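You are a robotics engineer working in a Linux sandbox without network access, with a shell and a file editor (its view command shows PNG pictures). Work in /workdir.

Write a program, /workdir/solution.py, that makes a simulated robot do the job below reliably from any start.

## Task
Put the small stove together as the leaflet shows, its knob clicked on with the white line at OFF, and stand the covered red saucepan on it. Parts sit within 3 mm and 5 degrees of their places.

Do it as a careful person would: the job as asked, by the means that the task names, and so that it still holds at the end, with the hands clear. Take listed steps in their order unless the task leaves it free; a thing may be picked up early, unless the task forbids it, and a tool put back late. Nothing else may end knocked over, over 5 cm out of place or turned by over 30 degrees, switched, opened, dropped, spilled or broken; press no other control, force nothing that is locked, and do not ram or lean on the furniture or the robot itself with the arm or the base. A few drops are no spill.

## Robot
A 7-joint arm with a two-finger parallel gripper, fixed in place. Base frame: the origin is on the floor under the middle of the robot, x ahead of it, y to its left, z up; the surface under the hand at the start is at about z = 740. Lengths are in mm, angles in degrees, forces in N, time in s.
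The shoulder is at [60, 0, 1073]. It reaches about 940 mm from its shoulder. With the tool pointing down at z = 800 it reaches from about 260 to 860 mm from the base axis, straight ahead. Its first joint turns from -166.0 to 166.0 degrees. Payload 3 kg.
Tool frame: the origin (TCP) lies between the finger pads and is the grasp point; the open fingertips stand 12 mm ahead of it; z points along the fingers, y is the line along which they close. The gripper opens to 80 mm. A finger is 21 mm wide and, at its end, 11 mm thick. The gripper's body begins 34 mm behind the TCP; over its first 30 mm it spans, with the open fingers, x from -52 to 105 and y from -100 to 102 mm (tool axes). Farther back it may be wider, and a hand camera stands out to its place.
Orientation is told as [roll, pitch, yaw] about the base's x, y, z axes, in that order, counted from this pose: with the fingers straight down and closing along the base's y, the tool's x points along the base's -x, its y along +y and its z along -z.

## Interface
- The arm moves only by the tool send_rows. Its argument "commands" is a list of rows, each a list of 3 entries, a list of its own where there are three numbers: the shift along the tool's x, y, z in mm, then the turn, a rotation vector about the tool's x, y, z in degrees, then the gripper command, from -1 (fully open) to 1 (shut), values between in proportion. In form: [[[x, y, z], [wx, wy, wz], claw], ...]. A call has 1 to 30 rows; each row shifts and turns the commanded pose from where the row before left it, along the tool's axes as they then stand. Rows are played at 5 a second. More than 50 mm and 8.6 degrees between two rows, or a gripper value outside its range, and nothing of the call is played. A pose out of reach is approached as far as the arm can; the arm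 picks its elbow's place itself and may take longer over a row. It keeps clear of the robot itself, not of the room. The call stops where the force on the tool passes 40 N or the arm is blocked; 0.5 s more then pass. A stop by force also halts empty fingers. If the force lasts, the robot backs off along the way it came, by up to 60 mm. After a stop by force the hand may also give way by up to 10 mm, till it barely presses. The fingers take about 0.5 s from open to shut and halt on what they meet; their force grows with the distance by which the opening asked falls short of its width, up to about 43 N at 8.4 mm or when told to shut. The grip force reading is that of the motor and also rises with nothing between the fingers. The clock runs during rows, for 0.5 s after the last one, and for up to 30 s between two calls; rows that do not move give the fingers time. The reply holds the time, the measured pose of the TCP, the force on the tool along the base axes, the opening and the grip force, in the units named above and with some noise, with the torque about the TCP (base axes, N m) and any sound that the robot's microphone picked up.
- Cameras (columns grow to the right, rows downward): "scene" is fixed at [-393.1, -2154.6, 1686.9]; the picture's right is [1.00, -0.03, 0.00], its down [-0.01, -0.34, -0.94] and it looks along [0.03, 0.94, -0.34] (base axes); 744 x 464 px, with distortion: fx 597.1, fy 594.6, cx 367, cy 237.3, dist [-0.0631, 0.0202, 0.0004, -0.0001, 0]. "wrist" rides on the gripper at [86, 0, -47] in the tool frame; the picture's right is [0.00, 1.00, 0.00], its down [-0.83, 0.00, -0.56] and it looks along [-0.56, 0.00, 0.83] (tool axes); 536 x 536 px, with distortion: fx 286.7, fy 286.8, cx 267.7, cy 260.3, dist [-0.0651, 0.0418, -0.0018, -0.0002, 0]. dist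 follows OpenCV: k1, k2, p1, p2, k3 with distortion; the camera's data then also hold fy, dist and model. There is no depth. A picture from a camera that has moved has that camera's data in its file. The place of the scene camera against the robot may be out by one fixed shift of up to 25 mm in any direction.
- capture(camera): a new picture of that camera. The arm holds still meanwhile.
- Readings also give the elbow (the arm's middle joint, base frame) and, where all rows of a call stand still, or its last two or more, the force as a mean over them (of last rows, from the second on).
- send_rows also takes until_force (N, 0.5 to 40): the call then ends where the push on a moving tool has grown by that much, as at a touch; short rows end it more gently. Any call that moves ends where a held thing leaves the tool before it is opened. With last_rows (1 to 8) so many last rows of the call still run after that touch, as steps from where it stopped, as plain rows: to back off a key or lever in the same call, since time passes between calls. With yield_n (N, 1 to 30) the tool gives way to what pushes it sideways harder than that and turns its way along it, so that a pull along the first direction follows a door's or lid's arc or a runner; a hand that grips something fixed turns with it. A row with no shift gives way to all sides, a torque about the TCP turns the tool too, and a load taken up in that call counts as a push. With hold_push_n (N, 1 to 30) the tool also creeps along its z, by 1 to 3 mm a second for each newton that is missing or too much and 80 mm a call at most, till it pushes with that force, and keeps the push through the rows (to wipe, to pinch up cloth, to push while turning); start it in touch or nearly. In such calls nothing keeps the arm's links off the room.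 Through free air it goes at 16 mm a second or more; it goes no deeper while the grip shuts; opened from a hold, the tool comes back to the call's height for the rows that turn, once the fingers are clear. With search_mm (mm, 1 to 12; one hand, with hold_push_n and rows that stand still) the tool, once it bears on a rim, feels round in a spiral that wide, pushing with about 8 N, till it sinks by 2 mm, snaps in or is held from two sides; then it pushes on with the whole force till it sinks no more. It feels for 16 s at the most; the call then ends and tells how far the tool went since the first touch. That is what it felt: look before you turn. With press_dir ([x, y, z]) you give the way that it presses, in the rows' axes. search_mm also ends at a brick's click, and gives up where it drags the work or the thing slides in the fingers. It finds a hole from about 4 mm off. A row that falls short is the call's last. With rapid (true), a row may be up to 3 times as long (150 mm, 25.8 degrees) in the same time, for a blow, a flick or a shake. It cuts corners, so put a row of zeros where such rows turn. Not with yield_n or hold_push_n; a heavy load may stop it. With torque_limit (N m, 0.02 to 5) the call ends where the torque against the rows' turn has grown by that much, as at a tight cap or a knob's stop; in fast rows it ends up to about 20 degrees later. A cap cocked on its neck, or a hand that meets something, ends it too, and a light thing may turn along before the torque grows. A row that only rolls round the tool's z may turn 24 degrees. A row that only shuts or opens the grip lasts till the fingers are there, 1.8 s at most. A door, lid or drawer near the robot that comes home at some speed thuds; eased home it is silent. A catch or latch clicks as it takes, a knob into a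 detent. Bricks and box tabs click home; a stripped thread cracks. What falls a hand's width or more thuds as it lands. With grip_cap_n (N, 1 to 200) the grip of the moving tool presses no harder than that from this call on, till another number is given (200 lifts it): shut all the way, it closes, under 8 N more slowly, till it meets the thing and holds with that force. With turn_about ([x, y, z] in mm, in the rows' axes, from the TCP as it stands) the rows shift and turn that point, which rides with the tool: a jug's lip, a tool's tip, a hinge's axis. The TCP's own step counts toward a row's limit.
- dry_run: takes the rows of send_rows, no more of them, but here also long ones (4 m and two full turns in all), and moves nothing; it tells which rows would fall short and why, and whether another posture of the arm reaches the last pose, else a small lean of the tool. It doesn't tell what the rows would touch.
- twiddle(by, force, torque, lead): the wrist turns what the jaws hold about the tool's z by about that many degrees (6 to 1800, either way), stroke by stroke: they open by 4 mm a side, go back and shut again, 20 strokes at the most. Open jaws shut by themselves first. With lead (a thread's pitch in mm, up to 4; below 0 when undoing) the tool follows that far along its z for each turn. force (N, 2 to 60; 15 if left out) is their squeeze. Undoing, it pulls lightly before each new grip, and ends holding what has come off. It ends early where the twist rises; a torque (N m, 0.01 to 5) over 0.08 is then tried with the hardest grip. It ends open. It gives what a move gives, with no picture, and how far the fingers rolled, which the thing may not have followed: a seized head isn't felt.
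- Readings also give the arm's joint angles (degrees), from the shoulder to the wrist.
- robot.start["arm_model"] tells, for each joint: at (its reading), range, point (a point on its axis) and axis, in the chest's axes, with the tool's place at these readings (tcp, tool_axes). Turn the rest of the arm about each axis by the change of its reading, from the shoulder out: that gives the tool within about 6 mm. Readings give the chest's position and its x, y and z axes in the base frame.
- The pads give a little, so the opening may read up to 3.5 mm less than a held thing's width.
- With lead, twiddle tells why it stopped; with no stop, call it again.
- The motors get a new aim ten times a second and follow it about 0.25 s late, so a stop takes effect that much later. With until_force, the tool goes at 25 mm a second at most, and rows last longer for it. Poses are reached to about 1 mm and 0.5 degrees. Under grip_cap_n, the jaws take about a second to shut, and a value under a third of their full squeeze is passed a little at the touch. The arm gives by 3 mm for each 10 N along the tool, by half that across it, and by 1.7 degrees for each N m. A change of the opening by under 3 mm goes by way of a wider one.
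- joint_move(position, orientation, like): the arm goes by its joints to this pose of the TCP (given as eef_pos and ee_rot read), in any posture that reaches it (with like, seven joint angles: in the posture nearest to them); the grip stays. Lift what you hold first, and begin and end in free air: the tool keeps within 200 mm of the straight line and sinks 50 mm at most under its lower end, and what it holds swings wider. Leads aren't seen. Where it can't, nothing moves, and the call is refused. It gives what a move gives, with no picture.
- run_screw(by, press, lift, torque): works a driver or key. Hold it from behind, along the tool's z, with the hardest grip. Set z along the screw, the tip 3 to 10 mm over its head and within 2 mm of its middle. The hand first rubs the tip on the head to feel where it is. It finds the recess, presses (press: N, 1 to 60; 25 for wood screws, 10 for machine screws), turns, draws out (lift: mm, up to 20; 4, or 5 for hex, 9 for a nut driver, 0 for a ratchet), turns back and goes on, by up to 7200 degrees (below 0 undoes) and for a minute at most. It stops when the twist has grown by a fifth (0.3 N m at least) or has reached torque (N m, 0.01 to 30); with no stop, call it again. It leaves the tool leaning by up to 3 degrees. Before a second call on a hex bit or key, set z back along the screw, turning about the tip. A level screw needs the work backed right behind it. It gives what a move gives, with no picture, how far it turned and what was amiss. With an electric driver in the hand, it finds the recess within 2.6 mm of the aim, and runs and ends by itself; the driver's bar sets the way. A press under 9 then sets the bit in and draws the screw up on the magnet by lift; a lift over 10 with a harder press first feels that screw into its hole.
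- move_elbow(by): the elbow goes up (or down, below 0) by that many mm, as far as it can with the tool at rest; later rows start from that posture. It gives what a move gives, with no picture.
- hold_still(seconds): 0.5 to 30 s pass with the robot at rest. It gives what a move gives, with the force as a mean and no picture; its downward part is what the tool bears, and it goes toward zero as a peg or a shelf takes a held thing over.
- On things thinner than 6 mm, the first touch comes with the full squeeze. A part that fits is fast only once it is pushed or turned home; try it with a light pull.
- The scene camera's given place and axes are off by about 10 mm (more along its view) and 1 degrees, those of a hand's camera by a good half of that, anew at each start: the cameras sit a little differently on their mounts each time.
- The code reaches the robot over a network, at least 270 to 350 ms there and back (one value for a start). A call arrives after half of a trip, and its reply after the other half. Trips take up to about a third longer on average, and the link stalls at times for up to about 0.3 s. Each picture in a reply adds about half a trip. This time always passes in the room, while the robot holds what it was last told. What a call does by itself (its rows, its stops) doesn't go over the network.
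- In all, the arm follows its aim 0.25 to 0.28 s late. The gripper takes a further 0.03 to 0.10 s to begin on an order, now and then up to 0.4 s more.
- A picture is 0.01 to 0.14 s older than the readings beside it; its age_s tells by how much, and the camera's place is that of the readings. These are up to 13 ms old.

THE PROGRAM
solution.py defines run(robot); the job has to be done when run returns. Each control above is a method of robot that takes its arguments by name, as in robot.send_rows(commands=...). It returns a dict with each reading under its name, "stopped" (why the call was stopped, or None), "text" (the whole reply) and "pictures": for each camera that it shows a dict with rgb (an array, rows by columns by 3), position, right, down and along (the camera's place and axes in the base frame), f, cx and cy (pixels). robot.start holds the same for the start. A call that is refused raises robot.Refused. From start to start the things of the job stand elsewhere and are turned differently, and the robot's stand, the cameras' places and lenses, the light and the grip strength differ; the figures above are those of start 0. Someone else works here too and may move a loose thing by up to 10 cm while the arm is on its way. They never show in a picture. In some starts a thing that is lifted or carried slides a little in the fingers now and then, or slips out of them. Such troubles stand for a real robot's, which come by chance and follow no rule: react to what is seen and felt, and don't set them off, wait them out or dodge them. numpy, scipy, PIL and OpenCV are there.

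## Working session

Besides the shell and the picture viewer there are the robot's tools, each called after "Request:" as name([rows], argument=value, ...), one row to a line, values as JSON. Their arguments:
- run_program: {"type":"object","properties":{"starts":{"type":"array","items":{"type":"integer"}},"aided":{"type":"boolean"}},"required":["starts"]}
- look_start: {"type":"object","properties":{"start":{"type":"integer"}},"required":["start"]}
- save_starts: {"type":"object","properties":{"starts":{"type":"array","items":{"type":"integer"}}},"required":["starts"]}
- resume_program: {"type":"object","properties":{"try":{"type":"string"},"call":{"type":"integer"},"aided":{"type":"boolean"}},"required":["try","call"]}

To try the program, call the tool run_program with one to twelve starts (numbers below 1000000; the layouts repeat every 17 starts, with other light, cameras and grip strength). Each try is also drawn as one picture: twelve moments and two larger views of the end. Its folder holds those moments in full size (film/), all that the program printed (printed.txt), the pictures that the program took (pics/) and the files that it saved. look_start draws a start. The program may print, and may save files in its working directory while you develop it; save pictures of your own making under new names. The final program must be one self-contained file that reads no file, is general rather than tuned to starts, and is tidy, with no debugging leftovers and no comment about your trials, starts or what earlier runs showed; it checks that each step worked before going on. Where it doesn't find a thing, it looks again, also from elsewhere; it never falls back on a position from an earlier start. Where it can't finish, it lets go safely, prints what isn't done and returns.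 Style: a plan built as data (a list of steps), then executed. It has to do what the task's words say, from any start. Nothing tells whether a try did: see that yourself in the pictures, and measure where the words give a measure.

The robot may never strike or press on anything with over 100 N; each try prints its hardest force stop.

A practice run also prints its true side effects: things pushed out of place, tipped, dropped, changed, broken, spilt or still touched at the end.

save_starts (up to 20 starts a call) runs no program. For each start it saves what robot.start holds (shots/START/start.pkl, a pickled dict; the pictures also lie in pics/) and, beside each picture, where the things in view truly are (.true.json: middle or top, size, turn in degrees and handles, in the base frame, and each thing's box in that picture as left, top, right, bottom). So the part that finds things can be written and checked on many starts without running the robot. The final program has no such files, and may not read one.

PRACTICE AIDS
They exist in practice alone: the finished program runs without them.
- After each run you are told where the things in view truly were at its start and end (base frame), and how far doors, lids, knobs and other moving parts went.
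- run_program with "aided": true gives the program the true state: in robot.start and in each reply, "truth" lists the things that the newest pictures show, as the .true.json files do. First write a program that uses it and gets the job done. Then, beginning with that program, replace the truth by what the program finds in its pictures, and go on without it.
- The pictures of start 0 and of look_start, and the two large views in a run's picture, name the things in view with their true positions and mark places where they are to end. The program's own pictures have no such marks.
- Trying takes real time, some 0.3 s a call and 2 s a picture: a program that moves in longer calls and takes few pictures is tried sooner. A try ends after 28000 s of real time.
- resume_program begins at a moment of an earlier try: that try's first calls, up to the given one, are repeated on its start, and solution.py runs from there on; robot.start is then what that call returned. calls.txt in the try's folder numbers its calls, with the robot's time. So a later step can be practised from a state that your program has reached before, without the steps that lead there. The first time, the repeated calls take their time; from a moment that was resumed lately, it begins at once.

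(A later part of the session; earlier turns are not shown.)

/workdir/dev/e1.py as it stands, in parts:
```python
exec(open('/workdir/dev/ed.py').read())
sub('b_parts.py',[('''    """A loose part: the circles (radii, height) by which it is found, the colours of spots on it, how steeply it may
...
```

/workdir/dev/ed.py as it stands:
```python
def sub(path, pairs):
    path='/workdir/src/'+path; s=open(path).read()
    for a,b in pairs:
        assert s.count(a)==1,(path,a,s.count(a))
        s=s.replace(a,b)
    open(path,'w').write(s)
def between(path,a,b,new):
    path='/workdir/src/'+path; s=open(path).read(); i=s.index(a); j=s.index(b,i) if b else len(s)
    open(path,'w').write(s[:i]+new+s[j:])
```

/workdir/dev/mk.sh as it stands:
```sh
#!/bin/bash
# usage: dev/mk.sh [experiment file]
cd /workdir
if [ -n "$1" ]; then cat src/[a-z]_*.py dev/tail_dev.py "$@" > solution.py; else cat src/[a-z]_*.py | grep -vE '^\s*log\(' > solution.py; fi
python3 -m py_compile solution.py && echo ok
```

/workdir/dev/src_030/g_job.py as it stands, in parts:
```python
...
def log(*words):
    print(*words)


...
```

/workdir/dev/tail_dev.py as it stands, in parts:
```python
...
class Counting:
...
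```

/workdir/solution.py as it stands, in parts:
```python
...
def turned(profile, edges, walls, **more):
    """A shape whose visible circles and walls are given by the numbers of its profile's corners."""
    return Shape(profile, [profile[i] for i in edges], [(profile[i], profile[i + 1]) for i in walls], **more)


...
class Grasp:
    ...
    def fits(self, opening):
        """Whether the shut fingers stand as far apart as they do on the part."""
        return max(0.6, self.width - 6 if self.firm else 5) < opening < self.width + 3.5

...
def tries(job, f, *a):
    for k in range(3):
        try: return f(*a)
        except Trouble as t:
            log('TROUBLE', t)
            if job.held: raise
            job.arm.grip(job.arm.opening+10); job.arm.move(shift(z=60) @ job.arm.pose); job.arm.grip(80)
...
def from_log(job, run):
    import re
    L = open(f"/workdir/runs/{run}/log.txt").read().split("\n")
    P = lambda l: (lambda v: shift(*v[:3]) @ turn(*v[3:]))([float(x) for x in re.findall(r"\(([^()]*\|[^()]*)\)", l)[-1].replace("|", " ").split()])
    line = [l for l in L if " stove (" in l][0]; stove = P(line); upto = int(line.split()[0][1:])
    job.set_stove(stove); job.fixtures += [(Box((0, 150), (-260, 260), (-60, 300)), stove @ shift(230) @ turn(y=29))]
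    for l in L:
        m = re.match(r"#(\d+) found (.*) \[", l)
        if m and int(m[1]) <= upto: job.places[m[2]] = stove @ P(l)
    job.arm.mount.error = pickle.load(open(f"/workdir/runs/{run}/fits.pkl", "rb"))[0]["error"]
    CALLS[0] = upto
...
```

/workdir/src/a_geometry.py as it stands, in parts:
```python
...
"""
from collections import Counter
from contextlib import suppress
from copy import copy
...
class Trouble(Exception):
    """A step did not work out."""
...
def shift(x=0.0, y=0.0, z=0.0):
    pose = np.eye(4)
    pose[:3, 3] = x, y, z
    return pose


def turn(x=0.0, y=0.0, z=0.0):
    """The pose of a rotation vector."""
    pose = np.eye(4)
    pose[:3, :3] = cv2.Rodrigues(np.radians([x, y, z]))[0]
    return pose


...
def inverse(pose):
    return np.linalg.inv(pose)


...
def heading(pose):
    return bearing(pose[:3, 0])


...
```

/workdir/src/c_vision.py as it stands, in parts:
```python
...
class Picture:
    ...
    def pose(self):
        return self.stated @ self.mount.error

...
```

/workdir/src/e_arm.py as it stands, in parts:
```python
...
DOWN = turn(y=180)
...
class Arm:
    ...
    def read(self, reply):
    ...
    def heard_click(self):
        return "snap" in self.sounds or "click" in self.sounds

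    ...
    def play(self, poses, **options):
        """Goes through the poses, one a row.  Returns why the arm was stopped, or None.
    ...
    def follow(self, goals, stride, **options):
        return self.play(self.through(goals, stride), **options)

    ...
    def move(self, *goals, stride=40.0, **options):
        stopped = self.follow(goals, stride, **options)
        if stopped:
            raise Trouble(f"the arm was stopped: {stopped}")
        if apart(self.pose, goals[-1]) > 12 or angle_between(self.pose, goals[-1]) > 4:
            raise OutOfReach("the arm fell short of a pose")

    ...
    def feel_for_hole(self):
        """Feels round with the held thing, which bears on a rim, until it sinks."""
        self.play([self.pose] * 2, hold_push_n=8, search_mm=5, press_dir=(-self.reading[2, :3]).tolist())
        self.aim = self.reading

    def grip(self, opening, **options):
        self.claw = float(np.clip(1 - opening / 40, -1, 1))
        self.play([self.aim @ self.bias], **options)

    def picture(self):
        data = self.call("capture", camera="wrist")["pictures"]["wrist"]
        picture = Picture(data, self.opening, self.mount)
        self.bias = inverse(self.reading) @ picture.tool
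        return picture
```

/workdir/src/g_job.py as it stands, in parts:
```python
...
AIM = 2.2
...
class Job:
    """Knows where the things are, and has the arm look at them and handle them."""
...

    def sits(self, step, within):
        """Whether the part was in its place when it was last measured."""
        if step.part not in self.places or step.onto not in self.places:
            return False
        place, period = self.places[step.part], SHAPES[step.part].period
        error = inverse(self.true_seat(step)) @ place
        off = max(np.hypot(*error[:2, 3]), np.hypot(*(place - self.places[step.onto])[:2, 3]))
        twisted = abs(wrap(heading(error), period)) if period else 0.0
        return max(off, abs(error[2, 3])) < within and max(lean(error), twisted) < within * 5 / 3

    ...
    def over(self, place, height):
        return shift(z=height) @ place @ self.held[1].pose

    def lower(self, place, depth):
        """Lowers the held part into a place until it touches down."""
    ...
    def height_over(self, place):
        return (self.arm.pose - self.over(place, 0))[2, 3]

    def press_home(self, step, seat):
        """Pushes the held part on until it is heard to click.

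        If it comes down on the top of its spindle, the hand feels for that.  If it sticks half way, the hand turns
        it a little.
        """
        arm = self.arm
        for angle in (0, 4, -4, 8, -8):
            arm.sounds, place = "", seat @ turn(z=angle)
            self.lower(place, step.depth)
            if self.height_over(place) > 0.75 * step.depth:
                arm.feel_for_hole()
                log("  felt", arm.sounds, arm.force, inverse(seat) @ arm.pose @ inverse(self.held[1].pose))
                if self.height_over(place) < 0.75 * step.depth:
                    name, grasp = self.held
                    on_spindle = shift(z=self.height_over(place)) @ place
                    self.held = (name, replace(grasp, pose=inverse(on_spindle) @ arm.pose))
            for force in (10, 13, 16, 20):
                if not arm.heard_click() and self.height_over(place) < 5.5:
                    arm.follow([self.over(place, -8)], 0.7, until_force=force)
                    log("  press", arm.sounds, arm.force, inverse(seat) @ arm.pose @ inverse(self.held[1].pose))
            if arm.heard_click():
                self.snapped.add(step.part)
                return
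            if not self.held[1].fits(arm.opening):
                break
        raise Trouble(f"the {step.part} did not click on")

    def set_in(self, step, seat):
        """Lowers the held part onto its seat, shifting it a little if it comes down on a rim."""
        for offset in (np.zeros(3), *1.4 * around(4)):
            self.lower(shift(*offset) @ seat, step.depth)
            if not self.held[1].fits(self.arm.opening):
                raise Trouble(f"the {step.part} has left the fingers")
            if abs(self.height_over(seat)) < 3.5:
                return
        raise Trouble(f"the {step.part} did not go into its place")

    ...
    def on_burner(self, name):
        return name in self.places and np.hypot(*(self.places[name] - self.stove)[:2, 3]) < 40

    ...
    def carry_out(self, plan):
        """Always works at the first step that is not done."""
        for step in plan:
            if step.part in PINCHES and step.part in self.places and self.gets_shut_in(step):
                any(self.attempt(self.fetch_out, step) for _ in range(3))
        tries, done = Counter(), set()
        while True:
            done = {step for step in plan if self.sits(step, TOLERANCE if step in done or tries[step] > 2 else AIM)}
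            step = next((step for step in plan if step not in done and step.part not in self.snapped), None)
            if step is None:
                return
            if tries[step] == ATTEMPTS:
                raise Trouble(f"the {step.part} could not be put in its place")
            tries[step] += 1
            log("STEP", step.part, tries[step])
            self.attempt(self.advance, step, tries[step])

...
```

```bash
cd /workdir; awk '/STEP saucepan/{p=1} /STEP lid/{p=0} p' runs/037_start31/log.txt | cut -c1-130; tail -9 runs/037_start31/log.txt | grep saucepan | cut -c1-130; grep -H -A14 "STEP saucepan" runs/03[0567]*/log.txt | grep seated | cut -c1-120
cat > dev/x7.py <<'EOF'
def show(arm, tag): print(tag, arm.pose[:3, 3].round(1), round(heading(arm.pose @ DOWN), 1), arm.force, arm.sounds, arm.opening)
def run(robot):
    arm = Arm(Counting(robot)); arm.claw = 1.0; show(arm, "start")
    if MODE == "feel":
        arm.feel_for_hole(); show(arm, "felt"); print(ARM[-1][-300:])
    if MODE in ("push", "feel"):
        for force in (7, 10, 13):
            if not arm.heard_click():
                arm.follow([shift(z=-14) @ arm.pose], 0.7, until_force=force); show(arm, f"push {force}")
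    if MODE == "turn":
        p = arm.pose
        for a in (-2, -4, -6):
            r = arm.play([shift(*p[:3, 3]) @ turn(z=a) @ shift(*-p[:3, 3]) @ p] * 3, torque_limit=0.25); show(arm, f"turn {a} {r}")
            print(robot.hold_still(seconds=0.5)["moment"])
    arm.grip(22); arm.move(shift(z=60) @ arm.pose, stride=8.0); arm.picture()
    print(TRUTH.get("stove knob"))
MODE = "feel"
EOF
dev/mk.sh dev/x7.py
```

```text
#325 STEP saucepan 1
#327 grasp saucepan 1.16 (510.8 -141.5 803.8|-2.8 2.2 -80.1) 4.8 True
#329   measure saucepan 1 [s0.79 c0.23 n449] (0.1 -1.1 -0.4|-0.5 0.1 0.0) 0.3
#331   measure saucepan 2 [s0.73 c0.24 n898] (-0.1 0.2 0.4|0.2 0.0 0.1) 0.2
#334   at grasp None (0.4 -0.8 -0.5|-0.1 -0.0 0.1)
#335   measure saucepan 3 [s0.69 c0.25 n1172] (0.3 0.0 0.0|0.1 -0.2 0.1) 0.2
#336   gripped 4.6 [0.4 -1.6 0.3] (-0.3 -0.1 -0.1|0.2 0.1 -0.2)
#339   held saucepan [s0.59 c0.99 n248] (-2.7 -0.5 -0.3|0.6 0.0 0.2)
#344   held saucepan [s0.55 c1.00 n247] (0.4 -0.0 -0.2|-0.0 0.0 -0.3)
#347   held saucepan [s0.56 c1.00 n248] (-0.3 -0.0 0.0|-0.0 0.2 0.1)
#347   remeasure pan support [s0.68 c0.00 n1030] (-0.1 0.0 0.0|-0.0 -0.1 0.0)
#349   held saucepan [s0.54 c1.00 n249] (-0.4 0.1 0.1|0.0 0.2 -0.3)
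#350   down stopped in row 11: [-0.7 0.0 -2.8] (-0.2 0.9 0.5|-0.2 -0.2 -0.1)
#357   measure saucepan 2 [s0.66 c0.98 n885] (-0.2 -0.6 -0.4|-0.1 0.1 -2.6) 0.2
#357   seated (-0.8 -0.1 0.1|-0.2 -0.1 -2.7)
#402   remeasure saucepan [s0.58 c0.00 n303] (0.4 -0.5 -0.1|-0.0 0.5 -0.1)
runs/030_start24/log.txt-#295   seated (1.0 0.1 -0.3|-0.1 -0.1 -0.9)
runs/030_start26/log.txt-#363   seated (0.5 -2.0 -0.6|-0.1 -0.1 -0.3)
runs/030_start32/log.txt-#302   seated (0.9 -0.0 -0.3|-0.2 0.1 -0.1)
runs/035_start22/log.txt-#413   seated (-0.2 0.9 -0.5|-0.1 0.2 -0.5)
runs/036_start36/log.txt-#332   seated (-0.6 0.6 -0.3|-0.0 -0.0 0.8)
runs/036_start44/log.txt-#425   seated (-0.6 0.1 -0.2|-0.0 -0.0 -0.3)
runs/037_start30/log.txt-#527   seated (-0.3 0.3 -0.3|-0.0 0.1 -0.1)
runs/037_start31/log.txt-#357   seated (-0.8 -0.1 0.1|-0.2 -0.1 -2.7)
runs/037_start33/log.txt-#321   seated (0.1 0.1 -0.3|-0.1 -0.1 1.5)
runs/037_start34/log.txt-#337   seated (-0.4 0.8 -0.5|-0.1 -0.1 0.0)
ok
```

Request:
resume_program(try="037_start34", call=284, aided=true)

```text
start 34: the program ran to its end; ended at 509 s after 4 calls; force stops 0; side effects: none; picture: runs/038_start34/film.png
truly, at the start (base frame, mm): small steel stove middle [492.0, 57.0, 794.0], turned -89.0 degrees; drip tray middle [404.0, 294.0, 753.0], turned 91.0 degrees; burner base middle [577.0, -337.0, 761.0], turned -137.0 degrees; brass flame ring middle [666.0, -15.0, 756.0], turned -180.0 degrees; burner cap middle [314.0, 432.0, 754.0], turned 64.0 degrees; small pan support middle [617.0, 427.0, 778.0], turned 127.0 degrees; red saucepan middle [398.0, -276.0, 787.0], turned -84.0 degrees; red saucepan lid middle [580.0, -154.0, 764.0], turned 91.0 degrees; stove knob middle [662.0, 143.0, 760.0],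 turned 139.0 degrees; white work board middle [487.0, 67.0, 743.0], turned -89.0 degrees
truly, at the end (base frame, mm): small steel stove middle [492.0, 57.0, 794.0], turned -89.0 degrees; drip tray middle [516.0, 67.0, 828.0], turned 30.0 degrees; burner base middle [516.0, 67.0, 840.0], turned -91.0 degrees; brass flame ring middle [516.0, 67.0, 859.0], turned -119.0 degrees; burner cap middle [517.0, 68.0, 871.0], turned 20.0 degrees; small pan support middle [516.0, 67.0, 853.0], turned 91.0 degrees; red saucepan middle [398.0, -276.0, 787.0], turned -84.0 degrees; red saucepan lid middle [580.0, -154.0, 764.0], turned 91.0 degrees; stove knob middle [395.0, -16.0, 837.0], turned -88.0 degrees; white work board middle [487.0, 67.0, 743.0], turned -89.0 degrees; leaflet middle [832.0, 43.0, 873.0], turned -91.0 degrees
start [395.  -16.7 860.3] 2.7 [ 1.6  0.5 -0.3]  9.6
felt [394.8 -16.2 854.3] 2.2 [1.  0.2 0.2] snap 9.6
#1 2r [394.8, -16.2, 854.3] [0.0, -0.2, 2.2] F[1.0, 0.2, 0.2] w9.6 q[-2.9, -7.1, 0.1, 168.0, 0.2, 18.8, -5.3] the tool went since the first touch: [-0.2, 0.3, -0.8] | heard: snap | stopped in row 2: it sank and bears again, or is held from two sides; the commanded pose is now the measured one
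{'name': 'stove knob', 'centre': [395.0, -16.0, 837.0], 'size': [32.0, 32.0, 28.0], 'yaw': -88.0, 'tilt': 0, 'foot_top_z': [823.0, 852.0]}
```

Request:
resume_program(try="037_start28", call=253, aided=true)

```text
start 28: the program ran to its end; ended at 465 s after 4 calls; force stops 0; side effects: none; picture: runs/039_start28/film.png
truly, at the start (base frame, mm): small steel stove middle [383.0, 453.0, 794.0], turned -43.0 degrees; drip tray middle [173.0, 555.0, 753.0], turned -47.0 degrees; burner base middle [715.0, 186.0, 759.0], turned -25.0 degrees; brass flame ring middle [752.0, 307.0, 756.0], turned 72.0 degrees; small pan support middle [132.0, 807.0, 778.0], turned 46.0 degrees; red saucepan middle [520.0, 208.0, 787.0], turned -43.0 degrees; red saucepan lid middle [584.0, 349.0, 764.0], turned 133.0 degrees
truly, at the end (base frame, mm): small steel stove middle [383.0, 453.0, 794.0], turned -43.0 degrees; drip tray middle [391.0, 478.0, 828.0], turned -105.0 degrees; burner base middle [393.0, 477.0, 840.0], turned 22.0 degrees; brass flame ring middle [393.0, 477.0, 859.0], turned 104.0 degrees; burner cap middle [393.0, 477.0, 871.0], turned 74.0 degrees; small pan support middle [392.0, 479.0, 853.0], turned 47.0 degrees; red saucepan middle [520.0, 208.0, 787.0], turned -43.0 degrees; red saucepan lid middle [584.0, 349.0, 764.0], turned 133.0 degrees; stove knob middle [368.0, 332.0, 837.0], turned -42.0 degrees; white work board middle [372.0, 456.0, 743.0], turned -43.0 degrees
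start [368.8 332.  863.5] -132.3 [-0.2 -0.5 -0.3]  10.0
felt [368.4 331.6 854.5] -132.4 [ 0.2 -0.3  0.2] snap 10.0
 2r [368.4, 331.6, 854.5] [-0.1, 20.0, -132.4] F[0.2, -0.3, 0.2] w10.0 q[46.7, 9.2, 7.6, 155.8, 33.7, -5.9, -207.8] the tool went since the first touch: [-0.1, -0.7, -0.7] | heard: snap | stopped in row 2: it sank and bears again, or is held from two sides; the commanded pose is now the measured one
{'name': 'stove knob', 'centre': [368.0, 332.0, 837.0], 'size': [32.0, 32.0, 28.0], 'yaw': -42.0, 'tilt': 0, 'foot_top_z': [823.0, 852.0]}
```

```bash
cd /workdir; sed -i 's/^MODE = .*/MODE = "turn"/' dev/x7.py; dev/mk.sh dev/x7.py; tail -3 solution.py
```

```text
ok
    arm.grip(22); arm.move(shift(z=60) @ arm.pose, stride=8.0); arm.picture()
    print(TRUTH.get("stove knob"))
MODE = "turn"
```

Request:
resume_program(try="037_start34", call=288, aided=true)

```text
start 34: the program ran to its end; ended at 521 s after 9 calls; force stops 0; side effects: none; picture: runs/040_start34/film.png
truly, at the start (base frame, mm): small steel stove middle [492.0, 57.0, 794.0], turned -89.0 degrees; drip tray middle [404.0, 294.0, 753.0], turned 91.0 degrees; burner base middle [577.0, -337.0, 761.0], turned -137.0 degrees; brass flame ring middle [666.0, -15.0, 756.0], turned -180.0 degrees; burner cap middle [314.0, 432.0, 754.0], turned 64.0 degrees; small pan support middle [617.0, 427.0, 778.0], turned 127.0 degrees; red saucepan middle [398.0, -276.0, 787.0], turned -84.0 degrees; red saucepan lid middle [580.0, -154.0, 764.0], turned 91.0 degrees; stove knob middle [662.0, 143.0, 760.0], turned 139.0 degrees; white work board middle [487.0, 67.0, 743.0], turned -89.0 degrees
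truly, at the end (base frame, mm): small steel stove middle [492.0, 57.0, 794.0], turned -89.0 degrees; drip tray middle [517.0, 67.0, 828.0], turned 30.0 degrees; burner base middle [517.0, 67.0, 840.0], turned -91.0 degrees; brass flame ring middle [517.0, 67.0, 859.0], turned -119.0 degrees; burner cap middle [517.0, 68.0, 871.0], turned 20.0 degrees; small pan support middle [516.0, 68.0, 853.0], turned 91.0 degrees; red saucepan middle [398.0, -276.0, 787.0], turned -84.0 degrees; red saucepan lid middle [580.0, -154.0, 764.0], turned 91.0 degrees; stove knob middle [395.0, -16.0, 839.0], turned -90.0 degrees; white work board middle [487.0, 67.0, 743.0], turned -89.0 degrees; leaflet middle [832.0, 43.0, 873.0], turned -91.0 degrees
start [394.9 -16.5 855.1] 6.2 [0.3 0.1 1.9]  9.6
turn -2 None [394.9 -16.5 855.3] 4.7 [ 0.7 -0.1  0.3]  9.6
[0.0, 0.0, -0.01]
turn -4 None [395.  -16.4 855.3] 2.4 [0.2 0.3 0.8]  9.6
[0.0, 0.03, -0.02]
turn -6 None [394.9 -16.9 855.1] 0.4 [1.9 1.5 1.9]  9.6
[0.09, -0.06, -0.01]
{'name': 'stove knob', 'centre': [395.0, -16.0, 839.0], 'size': [32.0, 32.0, 28.0], 'yaw': -90.0, 'tilt': 0, 'foot_top_z': [824.0, 853.0]}
```

```bash
cd /workdir; cat > dev/x7.py <<'EOF'
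def show(arm, tag):
    r = arm.robot.hold_still(seconds=0.5); arm.picture(); t = TRUTH.get("stove knob", {})
    print(tag, arm.reading[:3, 3].round(1), round(heading(arm.pose @ DOWN), 1), r["contact_force"], r["moment"], arm.sounds, arm.opening, t.get("centre"), t.get("yaw"))
def pull(arm, force):
    p = arm.pose
    r = arm.follow([shift(z=7) @ p], 0.4, until_force=force); print("  pull", force, r and r[:18], arm.force, (arm.pose - p)[2, 3].round(1)); show(arm, "pulled")
    arm.follow([p], 0.7, until_force=10); show(arm, "back")
def run(robot):
    arm = Arm(Counting(robot)); arm.claw = 1.0; show(arm, "start")
    arm.grip(22); show(arm, "open"); arm.grip(0); show(arm, "shut")
    pull(arm, 3); pull(arm, 6)
    p = arm.pose
    for a in (-3, -6):
        r = arm.play([shift(*p[:3, 3]) @ turn(z=a) @ shift(*-p[:3, 3]) @ p] * 3, torque_limit=0.25); show(arm, f"turn {a} {r}")
    arm.grip(22); show(arm, "open"); arm.grip(0); show(arm, "shut")
    pull(arm, 3); pull(arm, 6)
    arm.grip(22); arm.move(shift(z=60) @ arm.pose, stride=8.0); show(arm, "end")
EOF
dev/mk.sh dev/x7.py
```

```text
ok
```

Request:
resume_program(try="037_start34", call=288, aided=true)

```text
start 34: the program ran to its end; ended at 579 s after 48 calls; force stops 0; side effects: none; picture: runs/041_start34/film.png
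truly, at the start (base frame, mm): small steel stove middle [492.0, 57.0, 794.0], turned -89.0 degrees; drip tray middle [404.0, 294.0, 753.0], turned 91.0 degrees; burner base middle [577.0, -337.0, 761.0], turned -137.0 degrees; brass flame ring middle [666.0, -15.0, 756.0], turned -180.0 degrees; burner cap middle [314.0, 432.0, 754.0], turned 64.0 degrees; small pan support middle [617.0, 427.0, 778.0], turned 127.0 degrees; red saucepan middle [398.0, -276.0, 787.0], turned -84.0 degrees; red saucepan lid middle [580.0, -154.0, 764.0], turned 91.0 degrees; stove knob middle [662.0, 143.0, 760.0], turned 139.0 degrees; white work board middle [487.0, 67.0, 743.0], turned -89.0 degrees
truly, at the end (base frame, mm): small steel stove middle [492.0, 57.0, 794.0], turned -89.0 degrees; drip tray middle [517.0, 67.0, 828.0], turned 30.0 degrees; burner base middle [517.0, 67.0, 840.0], turned -91.0 degrees; brass flame ring middle [517.0, 67.0, 859.0], turned -119.0 degrees; burner cap middle [517.0, 68.0, 871.0], turned 20.0 degrees; small pan support middle [516.0, 68.0, 853.0], turned 91.0 degrees; red saucepan middle [398.0, -276.0, 787.0], turned -84.0 degrees; red saucepan lid middle [580.0, -154.0, 764.0], turned 91.0 degrees; stove knob middle [395.0, -16.0, 839.0], turned -90.0 degrees; white work board middle [487.0, 67.0, 743.0], turned -89.0 degrees; leaflet middle [832.0, 43.0, 873.0], turned -91.0 degrees
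start [394.9 -16.5 855.1] 6.2 [-0.1, 0.7, 1.7] [0.0, -0.01, -0.03]  9.6 [395.0, -16.0, 839.0] -84.0
open [394.9 -16.5 855.2] 6.5 [-0.3, 0.6, 0.1] [0.02, -0.03, 0.02]  21.8 [395.0, -16.0, 839.0] -84.0
shut [394.9 -16.5 855.2] 6.5 [-0.3, 0.6, 0.5] [0.03, -0.01, 0.03]  10.2 [395.0, -16.0, 839.0] -83.0
  pull 3 None [-0.2  1.   0.6] 7.0
pulled [394.6 -16.6 862.2] 6.5 [0.1, -0.4, 0.0] [0.0, 0.03, 0.0]  10.2 [395.0, -16.0, 846.0] -83.0
back [394.7 -16.5 855.2] 6.5 [-0.4, -0.2, 0.2] [0.01, 0.04, 0.01]  10.2 [395.0, -16.0, 839.0] -84.0
  pull 6 None [ 0.1 -0.4 -0.9] 7.0
pulled [394.4 -16.5 862.2] 6.5 [0.5, -0.3, 0.6] [-0.01, 0.02, 0.01]  10.2 [395.0, -16.0, 846.0] -84.0
back [394.9 -16.6 855.1] 6.5 [0.4, 1.2, 0.0] [0.01, -0.02, 0.02]  10.2 [395.0, -17.0, 839.0] -84.0
turn -3 None [394.9 -16.9 855.1] 3.4 [-0.4, 0.4, 0.1] [0.0, -0.03, -0.02]  10.2 [395.0, -17.0, 839.0] -87.0
turn -6 None [394.9 -16.8 855.1] 0.5 [-0.3, -0.4, -0.4] [0.01, 0.01, -0.03]  10.2 [395.0, -17.0, 839.0] -90.0
open [394.9 -16.9 855.1] 0.5 [-0.6, -0.2, 0.3] [-0.02, -0.02, 0.0]  22.0 [395.0, -17.0, 839.0] -90.0
shut [395.  -16.9 855.2] 0.5 [0.2, -0.5, -0.9] [0.03, 0.0, 0.0]  10.0 [395.0, -17.0, 839.0] -90.0
  pull 3 None [ 0.2  0.4 -1.5] 6.9
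pulled [394.9 -16.8 862.1] 0.5 [-0.2, -0.1, 0.0] [-0.01, 0.0, 0.0]  10.0 [395.0, -17.0, 846.0] -90.0
back [395.3 -16.7 855.1] 0.5 [0.1, -0.5, 1.2] [0.01, 0.0, 0.02]  10.0 [395.0, -17.0, 838.0] -90.0
  pull 6 None [0.1 0.5 0. ] 6.3
pulled [394.9 -16.2 861.4] 0.5 [0.1, -0.5, -0.3] [-0.01, -0.01, 0.03]  10.0 [395.0, -16.0, 845.0] -90.0
back [395.2 -16.4 855.5] 0.5 [0.2, -0.3, -0.3] [-0.05, 0.02, -0.02]  10.0 [395.0, -16.0, 839.0] -90.0
end [394.5 -16.5 914.6] 0.5 [0.2, -0.5, -0.2] [0.01, -0.02, -0.04]  21.7 [395.0, -16.0, 839.0] -90.0
```

```bash
cd /workdir; python3 - <<'EOF'
s=open('dev/x7.py').read()
s=s.replace("""show(arm, "start")
""","""show(arm, "start"); print(robot.start["text"][-250:])
    p = arm.pose; arm.play([shift(*p[:3, 3]) @ turn(z=-2) @ shift(*-p[:3, 3]) @ p])
    for force in (7, 10, 13):
        if not arm.heard_click():
            arm.follow([shift(z=-8) @ arm.pose], 0.7, until_force=force); show(arm, f"push {force}")
""")
open('dev/x7.py','w').write(s)
EOF
dev/mk.sh dev/x7.py
```

```text
ok
```

Request:
resume_program(try="037_start34", call=288, aided=true)

```text
start 34: the program ran to its end; ended at 579 s after 52 calls; force stops 0; side effects: none; picture: runs/042_start34/film.png
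truly, at the start (base frame, mm): small steel stove middle [492.0, 57.0, 794.0], turned -89.0 degrees; drip tray middle [404.0, 294.0, 753.0], turned 91.0 degrees; burner base middle [577.0, -337.0, 761.0], turned -137.0 degrees; brass flame ring middle [666.0, -15.0, 756.0], turned -180.0 degrees; burner cap middle [314.0, 432.0, 754.0], turned 64.0 degrees; small pan support middle [617.0, 427.0, 778.0], turned 127.0 degrees; red saucepan middle [398.0, -276.0, 787.0], turned -84.0 degrees; red saucepan lid middle [580.0, -154.0, 764.0], turned 91.0 degrees; stove knob middle [662.0, 143.0, 760.0], turned 139.0 degrees; white work board middle [487.0, 67.0, 743.0], turned -89.0 degrees
truly, at the end (base frame, mm): small steel stove middle [492.0, 57.0, 794.0], turned -89.0 degrees; drip tray middle [516.0, 67.0, 828.0], turned 30.0 degrees; burner base middle [516.0, 67.0, 840.0], turned -91.0 degrees; brass flame ring middle [517.0, 67.0, 859.0], turned -119.0 degrees; burner cap middle [517.0, 68.0, 871.0], turned 20.0 degrees; small pan support middle [516.0, 68.0, 853.0], turned 91.0 degrees; red saucepan middle [398.0, -276.0, 787.0], turned -84.0 degrees; red saucepan lid middle [580.0, -154.0, 764.0], turned 91.0 degrees; stove knob middle [395.0, -16.0, 839.0], turned -92.0 degrees; white work board middle [487.0, 67.0, 743.0], turned -89.0 degrees; leaflet middle [832.0, 43.0, 873.0], turned -91.0 degrees
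start [394.9 -16.5 855.1] 6.2 [-0.1, 0.7, 1.7] [0.0, -0.01, -0.03]  9.6 [395.0, -16.0, 839.0] -84.0
chest position: [-0.1, -0.1, 1072.9]
chest axes: [[1.0, 0.0, 0.0], [0.0, 1.0, 0.0], [0.0, 0.0, 1.0]]
stopped in row 16: the force on the tool changed by as much as was asked; the commanded pose now lies on the row's line, as far along as the tool got
push 7 [395.2 -16.2 854.2] 4.7 [0.1, 0.4, -0.8] [0.0, -0.02, 0.04] snap 9.6 [395.0, -16.0, 837.0] -85.0
open [394.5 -16.6 854. ] 4.7 [0.8, -0.4, 0.5] [0.0, 0.01, 0.0] snap 21.7 [395.0, -16.0, 837.0] -85.0
shut [394.5 -16.6 854. ] 4.7 [-0.3, 0.9, 0.5] [-0.02, 0.04, -0.01] snap 9.8 [395.0, -16.0, 837.0] -85.0
  pull 3 stopped in row 5:  [-0.8 -0.3  0.4] 0.0
pulled [394.5 -16.6 854. ] 4.7 [1.1, 0.4, 0.4] [0.0, 0.0, -0.03] snap 9.8 [395.0, -16.0, 837.0] -85.0
back [394.4 -16.6 854. ] 4.7 [0.4, 0.1, 0.4] [-0.02, 0.02, -0.01] snap 9.8 [395.0, -16.0, 837.0] -85.0
  pull 6 None [-0.7  0.  -0.2] 7.4
pulled [394.5 -17.  861.4] 4.7 [0.1, 0.3, -0.4] [0.03, 0.01, 0.02] snappop 9.8 [395.0, -17.0, 845.0] -85.0
back [394.5 -16.6 855.3] 4.7 [0.5, 0.6, 1.6] [0.02, 0.02, 0.02] snappop 9.8 [395.0, -17.0, 838.0] -85.0
turn -3 None [394.2 -16.6 855.5] 1.6 [0.4, -0.6, 0.0] [0.03, 0.0, -0.01] snappop 9.8 [395.0, -17.0, 839.0] -88.0
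turn -6 None [394.2 -16.9 855.5] -1.5 [-0.6, 1.4, 0.0] [0.08, 0.03, 0.03] snappop 9.8 [395.0, -17.0, 839.0] -92.0
open [394.2 -17.  855.5] -1.5 [0.1, 0.8, 0.3] [0.02, -0.04, -0.01] snappop 21.7 [395.0, -16.0, 839.0] -92.0
shut [394.3 -16.9 855.6] -1.5 [0.3, 0.5, -0.2] [-0.01, 0.01, 0.02] snappop 9.6 [395.0, -17.0, 839.0] -91.0
  pull 3 None [-0.1  0.1 -0.4] 6.5
pulled [393.8 -17.1 862.1] -1.5 [0.2, -0.1, -0.3] [0.02, -0.02, 0.02] snappop 9.6 [395.0, -17.0, 845.0] -91.0
back [393.9 -17.  855.5] -1.5 [-0.7, 0.2, 0.3] [0.0, 0.01, 0.01] snappop 9.6 [395.0, -17.0, 839.0] -91.0
  pull 6 None [ 0.7 -0.2  0.5] 8.0
pulled [394.2 -17.  863.5] -1.5 [0.0, 0.6, 0.1] [-0.02, 0.04, 0.02] snappop 9.6 [395.0, -17.0, 847.0] -91.0
back [394.  -17.2 856.5] -1.5 [-0.2, -0.6, -0.2] [-0.02, -0.01, -0.01] snappop 9.6 [395.0, -17.0, 840.0] -92.0
end [393.9 -17.  915.9] -1.5 [0.5, 0.7, -0.1] [-0.01, -0.01, 0.0] snappop 21.9 [395.0, -16.0, 839.0] -92.0
```

```bash
cd /workdir; cat runs/0[23]*/arm.txt | grep -o "heard: [^|]*" | sort | uniq -c; grep -n "snapped\|sounds\|heard_click" src/*.py | cut -c1-170
```

```text
     40 heard: snap 
      3 heard: thud
     11 heard: thud 
      1 heard: thud, thud
src/e_arm.py:99:        self.sounds = ""
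src/e_arm.py:122:        self.sounds += str(reply.get("heard", ""))
src/e_arm.py:125:    def heard_click(self):
src/e_arm.py:126:        return "snap" in self.sounds or "click" in self.sounds
src/g_job.py:67:        self.snapped = set()
src/g_job.py:189:        if name in self.places and name not in self.snapped:
src/g_job.py:496:            arm.sounds, place = "", seat @ turn(z=angle)
src/g_job.py:500:                log("  felt", arm.sounds, arm.force, inverse(seat) @ arm.pose @ inverse(self.held[1].pose))
src/g_job.py:506:                if not arm.heard_click() and self.height_over(place) < 5.5:
src/g_job.py:508:                    log("  press", arm.sounds, arm.force, inverse(seat) @ arm.pose @ inverse(self.held[1].pose))
src/g_job.py:509:            if arm.heard_click():
src/g_job.py:510:                self.snapped.add(step.part)
src/g_job.py:597:        built = [step.part for step in PLAN if self.on_burner(step.part) or step.part in self.snapped]
src/g_job.py:606:            if result.points > 120 and result.score < 0.25 and name not in self.snapped:
src/g_job.py:649:            step = next((step for step in plan if step not in done and step.part not in self.snapped), None)
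```

```bash
cd /workdir; python3 - <<'EOF'
exec(open('/workdir/dev/ed.py').read())
sub('a_geometry.py', [('''"""
from collections import Counter''', '''"""
import re
from collections import Counter''')])
sub('e_arm.py', [
('''        self.sounds = ""
''', '''        self.latched = False
'''),
('''        self.sounds += str(reply.get("heard", ""))
        return reply

    def heard_click(self):
        return "snap" in self.sounds or "click" in self.sounds
''', '''        for sound in re.findall("snap|click|pop", str(reply.get("heard", ""))):
            self.latched = sound != "pop"
        return reply
'''),
])
between('g_job.py', '    def press_home(', '    def set_in(', '''    def press_home(self, step, seat):
        """Pushes the held part on until it is heard to click.

        Where it bears on a rim, the hand feels for the spindle.  Only if that keeps failing is it tried a little turned.
        """
        arm = self.arm
        self.pressed, arm.latched = step.part, False
        for angle in (0, 0, 0, 3, -3, 6, -6):
            place = seat @ turn(z=angle)
            self.lower(place, step.depth)
            if self.height_over(place) > 4:
                arm.feel_for_hole()
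                log("  felt", arm.latched, arm.force, inverse(seat) @ arm.pose @ inverse(self.held[1].pose))
                if self.height_over(place) < 0.75 * step.depth:
                    name, grasp = self.held
                    on_spindle = shift(z=self.height_over(place)) @ place
                    self.held = (name, replace(grasp, pose=inverse(on_spindle) @ arm.pose))
            for force in (10, 13, 16, 20):
                if not arm.latched and self.height_over(place) < 5.5:
                    arm.follow([self.over(place, -8)], 0.7, until_force=force)
                    log("  press", arm.latched, arm.force, inverse(seat) @ arm.pose @ inverse(self.held[1].pose))
            if arm.latched:
                return
            if not self.held[1].fits(arm.opening):
                break
        raise Trouble(f"the {step.part} did not click on")

''')
sub('g_job.py', [
("        self.snapped = set()\n", "        self.pressed = None\n"),
("        if name in self.places and name not in self.snapped:\n", "        if name in self.places and not self.fast(name):\n"),
("if self.on_burner(step.part) or step.part in self.snapped]", "if self.on_burner(step.part) or self.fast(step.part)]"),
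("            if result.points > 120 and result.score < 0.25 and name not in self.snapped:\n", "            if result.points > 120 and result.score < 0.25:\n"),
('''    def sits(self, step, within):
        """Whether the part was in its place when it was last measured."""
        if step.part not in self.places or step.onto not in self.places:
''', '''    def fast(self, name):
        """Whether the part has been heard to click on, and not to pop off since."""
        return name == self.pressed and self.arm.latched

    def sits(self, step, within):
        """Whether the part was in its place when it was last measured."""
        if step.part not in self.places or step.onto not in self.places or step.snaps != self.fast(step.part):
'''),
("tries[step] > 2 else AIM)}", "tries[step] > 4 else AIM)}"),
("""            step = next((step for step in plan if step not in done and step.part not in self.snapped), None)
""", """            done |= {step for step in plan if self.fast(step.part) and tries[step] > 7}
            step = next((step for step in plan if step not in done), None)
"""),
])
EOF
dev/mk.sh; awk 'length>120{print FNR": "$0}' solution.py; grep -n "fast(" solution.py; sed -n '/def carry_out/,/def withdraw/p' solution.py
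```

```text
ok
1682:         Where it bears on a rim, the hand feels for the spindle.  Only if that keeps failing is it tried a little turned.
1385:        if name in self.places and not self.fast(name):
1482:    def fast(self, name):
1488:        if step.part not in self.places or step.onto not in self.places or step.snaps != self.fast(step.part):
1783:        built = [step.part for step in PLAN if self.on_burner(step.part) or self.fast(step.part)]
1834:            done |= {step for step in plan if self.fast(step.part) and tries[step] > 7}
    def carry_out(self, plan):
        """Always works at the first step that is not done."""
        for step in plan:
            if step.part in PINCHES and step.part in self.places and self.gets_shut_in(step):
                any(self.attempt(self.fetch_out, step) for _ in range(3))
        tries, done = Counter(), set()
        while True:
            done = {step for step in plan if self.sits(step, TOLERANCE if step in done or tries[step] > 4 else AIM)}
            done |= {step for step in plan if self.fast(step.part) and tries[step] > 7}
            step = next((step for step in plan if step not in done), None)
            if step is None:
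                return
            if tries[step] == ATTEMPTS:
                raise Trouble(f"the {step.part} could not be put in its place")
            tries[step] += 1
            self.attempt(self.advance, step, tries[step])

    def withdraw(self):
```

```bash
cd /workdir; python3 - <<'EOF'
exec(open('/workdir/dev/ed.py').read())
sub('g_job.py', [("Where it bears on a rim, the hand feels for the spindle.  Only if that keeps failing is it tried a little turned.", "Where it bears on a rim, the hand feels for the spindle.  Only after that is it tried a little turned.")])
EOF
cat > dev/x8.py <<'EOF'
_press = Job.press_home
_first = [True]
def _twisted(self, step, seat):
    if _first.pop() if _first else False: seat = seat @ turn(z=4.7)
    return _press(self, step, seat)
Job.press_home = _twisted
EOF
dev/mk.sh dev/full.py dev/x8.py
```

```text
ok
```

Request:
run_program(starts=[45,51,41], aided=true)

```text
start 45: the program ran to its end; ended at 686 s after 383 calls; force stops 0; side effects: none; picture: runs/043_start45/film.png
truly, at the start (base frame, mm): small steel stove middle [383.0, 453.0, 794.0], turned -43.0 degrees; drip tray middle [173.0, 555.0, 753.0], turned -47.0 degrees; burner base middle [715.0, 186.0, 759.0], turned -25.0 degrees; brass flame ring middle [752.0, 307.0, 756.0], turned 72.0 degrees; small pan support middle [132.0, 807.0, 778.0], turned 46.0 degrees; red saucepan middle [520.0, 208.0, 787.0], turned -43.0 degrees; red saucepan lid middle [584.0, 349.0, 764.0], turned 133.0 degrees; white work board middle [372.0, 456.0, 743.0], turned -43.0 degrees
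truly, at the end (base frame, mm): small steel stove middle [382.0, 452.0, 794.0], turned -43.0 degrees; drip tray middle [391.0, 478.0, 828.0], turned -106.0 degrees; burner base middle [393.0, 478.0, 840.0], turned 25.0 degrees; brass flame ring middle [393.0, 477.0, 859.0], turned 90.0 degrees; small pan support middle [392.0, 478.0, 853.0], turned 47.0 degrees; red saucepan middle [366.0, 528.0, 926.0], turned 117.0 degrees; red saucepan lid middle [392.0, 477.0, 967.0], turned -119.0 degrees; stove knob middle [368.0, 331.0, 837.0], turned -43.0 degrees; white work board middle [372.0, 456.0, 743.0], turned -43.0 degrees
The stove is put together and the covered saucepan stands on it.
cpu 114
tray 1.3/0 | base 2.0/0 | ring 1.6/0 | cap 2.0/0 | support 1.4/0/0d | knob 0.5/0/0d | saucepan 1.0/0/0d | lid 0.7/0

start 51: the program ran to its end; ended at 894 s after 499 calls; force stops 0; side effects: none; picture: runs/043_start51/film.png
truly, at the start (base frame, mm): small steel stove middle [492.0, 57.0, 794.0], turned -89.0 degrees; drip tray middle [404.0, 294.0, 753.0], turned 91.0 degrees; burner base middle [577.0, -337.0, 761.0], turned -137.0 degrees; brass flame ring middle [666.0, -15.0, 756.0], turned -180.0 degrees; burner cap middle [314.0, 432.0, 754.0], turned 64.0 degrees; small pan support middle [617.0, 427.0, 778.0], turned 127.0 degrees; red saucepan middle [398.0, -276.0, 787.0], turned -84.0 degrees; red saucepan lid middle [580.0, -154.0, 764.0], turned 91.0 degrees; stove knob middle [662.0, 143.0, 760.0], turned 139.0 degrees; white work board middle [487.0, 67.0, 743.0], turned -89.0 degrees
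truly, at the end (base frame, mm): small steel stove middle [492.0, 57.0, 794.0], turned -89.0 degrees; drip tray middle [515.0, 68.0, 828.0], turned 31.0 degrees; burner base middle [517.0, 67.0, 840.0], turned -91.0 degrees; brass flame ring middle [517.0, 67.0, 859.0], turned -134.0 degrees; small pan support middle [516.0, 67.0, 853.0], turned 91.0 degrees; red saucepan middle [536.0, 122.0, 926.0], turned 71.0 degrees; red saucepan lid middle [517.0, 68.0, 967.0], turned -164.0 degrees; stove knob middle [394.0, -16.0, 837.0], turned -91.0 degrees; white work board middle [487.0, 67.0, 743.0], turned -89.0 degrees
#397 TROUBLE the saucepan is not where it was
The stove is put together and the covered saucepan stands on it.
cpu 144
tray 1.4/0 | base 0.8/0 | ring 0.8/0 | cap 1.6/0 | support 0.5/0/0d | knob 1.0/0/-2d | saucepan 0.8/0/0d | lid 0.9/0

start 41: the program ran to its end; ended at 787 s after 427 calls; force stops 0; side effects: none; picture: runs/043_start41/film.png
truly, at the start (base frame, mm): small steel stove middle [592.0, -42.0, 794.0], turned -90.0 degrees; drip tray middle [506.0, 196.0, 753.0], turned 90.0 degrees; burner base middle [755.0, -468.0, 758.0], turned -60.0 degrees; brass flame ring middle [671.0, -441.0, 756.0], turned 6.0 degrees; small pan support middle [599.0, 403.0, 777.0], turned 78.0 degrees; red saucepan middle [525.0, -309.0, 787.0], turned -94.0 degrees; red saucepan lid middle [677.0, -254.0, 764.0], turned 90.0 degrees; stove knob middle [624.0, 239.0, 760.0], turned -164.0 degrees; white work board middle [587.0, -32.0, 743.0], turned -90.0 degrees
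truly, at the end (base frame, mm): small steel stove middle [591.0, -42.0, 794.0], turned -90.0 degrees; drip tray middle [615.0, -32.0, 828.0], turned 34.0 degrees; burner base middle [616.0, -32.0, 840.0], turned -136.0 degrees; brass flame ring middle [616.0, -33.0, 859.0], turned 40.0 degrees; small pan support middle [615.0, -33.0, 853.0], turned 0.0 degrees; red saucepan middle [636.0, 21.0, 926.0], turned 70.0 degrees; red saucepan lid middle [616.0, -32.0, 967.0], turned 180.0 degrees; stove knob middle [493.0, -114.0, 837.0], turned -90.0 degrees; white work board middle [587.0, -32.0, 743.0], turned -90.0 degrees
#359 TROUBLE the arm was stopped: stopped in row 8: the held thing left the tool; the commanded pose is now the measured one
The stove is put together and the covered saucepan stands on it.
cpu 121
tray 0.5/0 | base 0.5/0 | ring 1.1/0 | cap 1.1/0 | support 1.1/0/0d | knob 0.5/0/0d | saucepan 1.6/0/0d | lid 0.5/0
```

```bash
cd /workdir; for r in 043_start45 043_start51 043_start41; do echo == $r; awk '/STEP knob/{p=1} /STEP saucepan/{p=0} p' runs/$r/log.txt | grep -E "STEP|grasp knob|down|felt|press|seated|aside|remeasure knob|gripped|held" | cut -c1-120;  grep -o "^#[0-9]* .*heard: [^|]*" runs/$r/arm.txt | sed 's/ .*heard/ heard/' | tr '\n' ' '; echo; done; grep -B6 -A8 "TROUBLE" runs/043_start51/log.txt | cut -c1-130
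```

```text
== 043_start45
#223 STEP knob 1
#225 grasp knob 2.0 (328.2 680.4 777.3|-22.9 10.3 129.8) 11 True
#234   gripped 10.0 [-0.7 0.4 -0.4] (0.1 -0.1 -0.1|0.0 -0.0 0.0)
#237   held knob [s0.78 c0.96 n117] (-0.3 0.2 -0.4|0.1 -0.0 0.5)
#241   held knob [s0.74 c0.98 n128] (0.6 0.6 -4.4|0.9 -3.0 0.2)
#244   held knob [s0.68 c1.00 n124] (-0.4 -0.0 -0.4|-0.1 0.2 0.1)
#246   held knob [s0.76 c1.00 n127] (-0.2 -0.3 -0.2|-0.6 -0.1 0.3)
#247   down stopped in row 18: [0.7 -1.0 -2.3] (-1.0 0.0 -1.3|-0.1 -0.1 -0.2)
#254   seated (-0.9 0.1 -1.5|0.0 -0.2 4.0)
#264   remeasure knob [s0.70 c0.00 n327] (0.9 0.1 0.9|-0.2 0.3 0.6)
#264 STEP knob 2
#266 grasp knob 0.57 (367.9 331.6 853.4|4.3 -9.3 51.4) 11 True
#275   gripped 9.9 [-1.8 0.7 0.5] (0.1 0.4 -0.1|-0.1 0.0 -0.4)
#278   held knob [s0.62 c0.80 n142] (0.2 -0.3 -2.3|-0.0 -0.0 -0.4)
#282   held knob [s0.62 c0.97 n142] (0.6 0.1 -0.4|0.2 -0.5 -0.1)
#285   held knob [s0.67 c1.00 n145] (-0.6 0.3 0.4|0.4 0.2 -0.3)
#287   held knob [s0.66 c0.99 n142] (0.3 -0.0 -0.3|0.1 -0.1 -0.1)
#288   down stopped in row 18: [-1.1 -0.1 -1.6] (-0.7 -0.2 0.0|0.0 0.1 0.1)
#295   seated (-0.1 -0.0 -0.3|0.0 0.0 0.0)
#305   remeasure knob [s0.70 c0.00 n330] (0.2 -0.1 -0.2|-0.2 -0.0 -0.3)
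#247 heard: snap  #276 heard: pop #288 heard: snap  
== 043_start51
#264 STEP knob 1
#266 grasp knob 15.52 (661.5 143.3 764.4|-2.3 29.9 8.7) 31.6 False
#279   gripped 31.2 [-0.1 -0.8 -0.2] (-0.0 0.1 0.2|-0.0 0.0 -0.0)
#282   held knob [s0.58 c0.96 n180] (0.7 0.6 0.3|-0.2 -0.1 -0.4)
#283 aside knob (342.5 395.0 746.0|0.0 0.0 -29.3) 0 30
#286   held knob [s0.58 c0.96 n180] (0.6 0.7 0.4|0.2 0.6 -0.2)
#287   down stopped in row 25: [0.4 -0.3 1.1] (-1.2 0.1 0.1|0.2 0.3 -0.0)
#304 STEP knob 2
#306 grasp knob 1.04 (341.7 395.9 776.5|-0.0 0.0 -30.8) 11 True
#316   gripped 9.7 [-0.4 -0.2 -0.2] (0.4 0.0 -0.1|-0.0 0.0 -0.0)
#319   held knob [s0.66 c1.00 n133] (0.3 0.8 0.1|-0.3 -0.3 0.1)
#323   held knob [s0.61 c1.00 n134] (0.2 0.8 0.0|-0.2 -0.7 0.2)
#326   held knob [s0.67 c0.96 n135] (1.5 0.6 -0.5|-0.3 -3.2 1.6)
#328   held knob [s0.65 c1.00 n134] (0.5 0.8 -0.3|-0.1 -1.0 0.5)
#329   down stopped in row 13: [0.5 -0.7 -0.1] (0.5 -0.2 5.8|-0.0 -0.1 -0.2)
#330   felt True [0.4 0.2 0.4] (0.0 -0.2 -0.5|-0.0 0.4 -0.4)
#337   seated (0.2 0.6 -0.8|0.0 0.0 6.6)
#347   remeasure knob [s0.64 c0.00 n337] (-0.2 0.1 0.5|0.2 -0.1 -0.0)
#347 STEP knob 3
#349 grasp knob 1.03 (394.5 -15.9 853.5|0.2 -0.1 7.3) 11 True
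#360   gripped 9.7 [0.9 -0.3 0.8] (-0.0 0.0 0.1|-0.0 0.1 -0.0)
#363   held knob [s0.56 c1.00 n129] (0.0 0.5 -0.0|0.3 0.4 -0.1)
#367   held knob [s0.63 c1.00 n131] (0.6 0.4 -0.4|0.2 -0.9 -0.1)
#370   held knob [s0.56 c1.00 n129] (-0.1 0.6 0.1|0.4 0.1 -0.1)
#372   held knob [s0.59 c1.00 n128] (0.9 0.4 -0.8|0.2 -0.9 -0.4)
#373   down stopped in row 16: [-1.0 -0.1 0.9] (-0.6 -0.0 0.6|-0.0 -0.0 -0.2)
#374   press True [0.0 0.4 -0.5] (-0.4 0.0 -0.4|-0.0 -0.0 -0.0)
#381   seated (0.2 0.0 -1.2|0.0 0.0 0.1)
#391   remeasure knob [s0.66 c0.00 n337] (-0.3 0.0 0.4|0.1 -0.3 -0.5)
#330 heard: snap  #360 heard: pop #374 heard: snap  
== 043_start41
#229 STEP knob 1
#231 grasp knob 1.16 (623.8 238.1 776.3|0.0 -0.0 -69.5) 11 True
#242   gripped 9.7 [-0.6 0.2 0.4] (-0.7 -0.5 0.1|0.0 0.2 0.3)
#245   held knob [s0.67 c1.00 n122] (0.3 -0.2 0.1|-0.1 -0.7 0.5)
#249   held knob [s0.70 c1.00 n123] (0.4 -0.1 -0.0|-0.3 -0.4 0.0)
#252   held knob [s0.67 c1.00 n123] (0.2 -0.0 0.1|-0.0 -0.5 0.2)
#254   held knob [s0.70 c1.00 n123] (0.3 -0.1 0.0|-0.3 -0.4 0.2)
#255   down stopped in row 19: [2.0 1.7 -2.1] (-0.6 0.7 -0.8|0.2 0.3 -0.2)
#262   seated (-0.2 0.2 -0.8|-0.0 0.0 4.4)
#272   remeasure knob [s0.68 c0.00 n330] (0.1 -0.0 0.1|-0.1 0.1 0.3)
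#272 STEP knob 2
#274 grasp knob 0.54 (493.3 -114.9 853.6|0.3 -9.9 4.8) 11 True
#283   gripped 10.2 [0.7 0.1 0.5] (0.1 0.0 -0.0|0.0 -0.0 -0.0)
#286   held knob [s0.60 c0.91 n137] (1.0 0.1 -0.8|-0.3 -0.7 0.1)
#290   held knob [s0.63 c0.90 n135] (0.5 0.1 -0.5|-0.2 -0.1 -0.3)
#293   held knob [s0.61 c1.00 n136] (-0.2 0.3 -0.1|0.2 -0.1 -0.3)
#295   held knob [s0.65 c0.94 n138] (0.9 0.1 -0.8|-0.1 -0.5 0.2)
#296   down stopped in row 18: [-0.6 0.1 -2.2] (-0.2 0.2 0.4|0.0 0.2 -0.0)
#303   seated (0.4 0.1 -1.0|0.0 0.0 0.6)
#313   remeasure knob [s0.69 c0.00 n330] (-0.2 0.2 0.3|-0.1 -0.0 -0.5)
#255 heard: snap  #284 heard: pop #296 heard: snap  
#391   remeasure burner base [s0.53 c0.00 n220] (-0.3 0.5 -0.1|-0.1 -0.0 0.0)
#391   remeasure drip tray [s0.58 c0.00 n942] (-0.4 -0.3 -0.1|0.1 0.1 -0.0)
#391 STEP saucepan 1
#393 grasp saucepan 0.75 (439.5 -184.7 804.1|-3.3 1.8 -53.9) 4.8 True
#395   measure saucepan 1 [s0.81 c0.23 n457] (0.1 -0.1 -0.6|0.0 0.0 0.0) 0.2
#397   measure saucepan last only [s0.05 c0.93 n425] (0.1 -0.3 0.1|-0.7 -0.1 -0.6)
#397 TROUBLE the saucepan is not where it was
#409   remeasure knob [s0.64 c0.00 n339] (0.1 -0.0 0.4|-0.1 -0.3 -0.6)
#409   remeasure pan support [s0.62 c0.00 n1975] (-0.1 -0.1 0.3|-0.0 0.0 -0.0)
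#409   remeasure burner cap [s0.83 c0.00 n151] (-0.0 -0.2 0.2|-0.2 0.2 0.0)
#409   remeasure flame ring [s0.49 c0.00 n382] (-0.1 0.0 0.2|0.1 0.2 0.0)
#409   remeasure burner base [s0.54 c0.00 n220] (-0.1 -0.1 0.2|0.1 0.1 0.0)
#409   remeasure drip tray [s0.58 c0.00 n939] (0.1 -0.0 0.2|-0.1 -0.0 0.0)
#409 STEP saucepan 2
#419 found saucepan [s0.72 c0.94 n993] (-72.1 -240.5 0.4|0.4 -0.2 -83.2)
```

```bash
cd /workdir; cp -r src dev/src_044; dev/mk.sh dev/full.py
```

```text
ok
```

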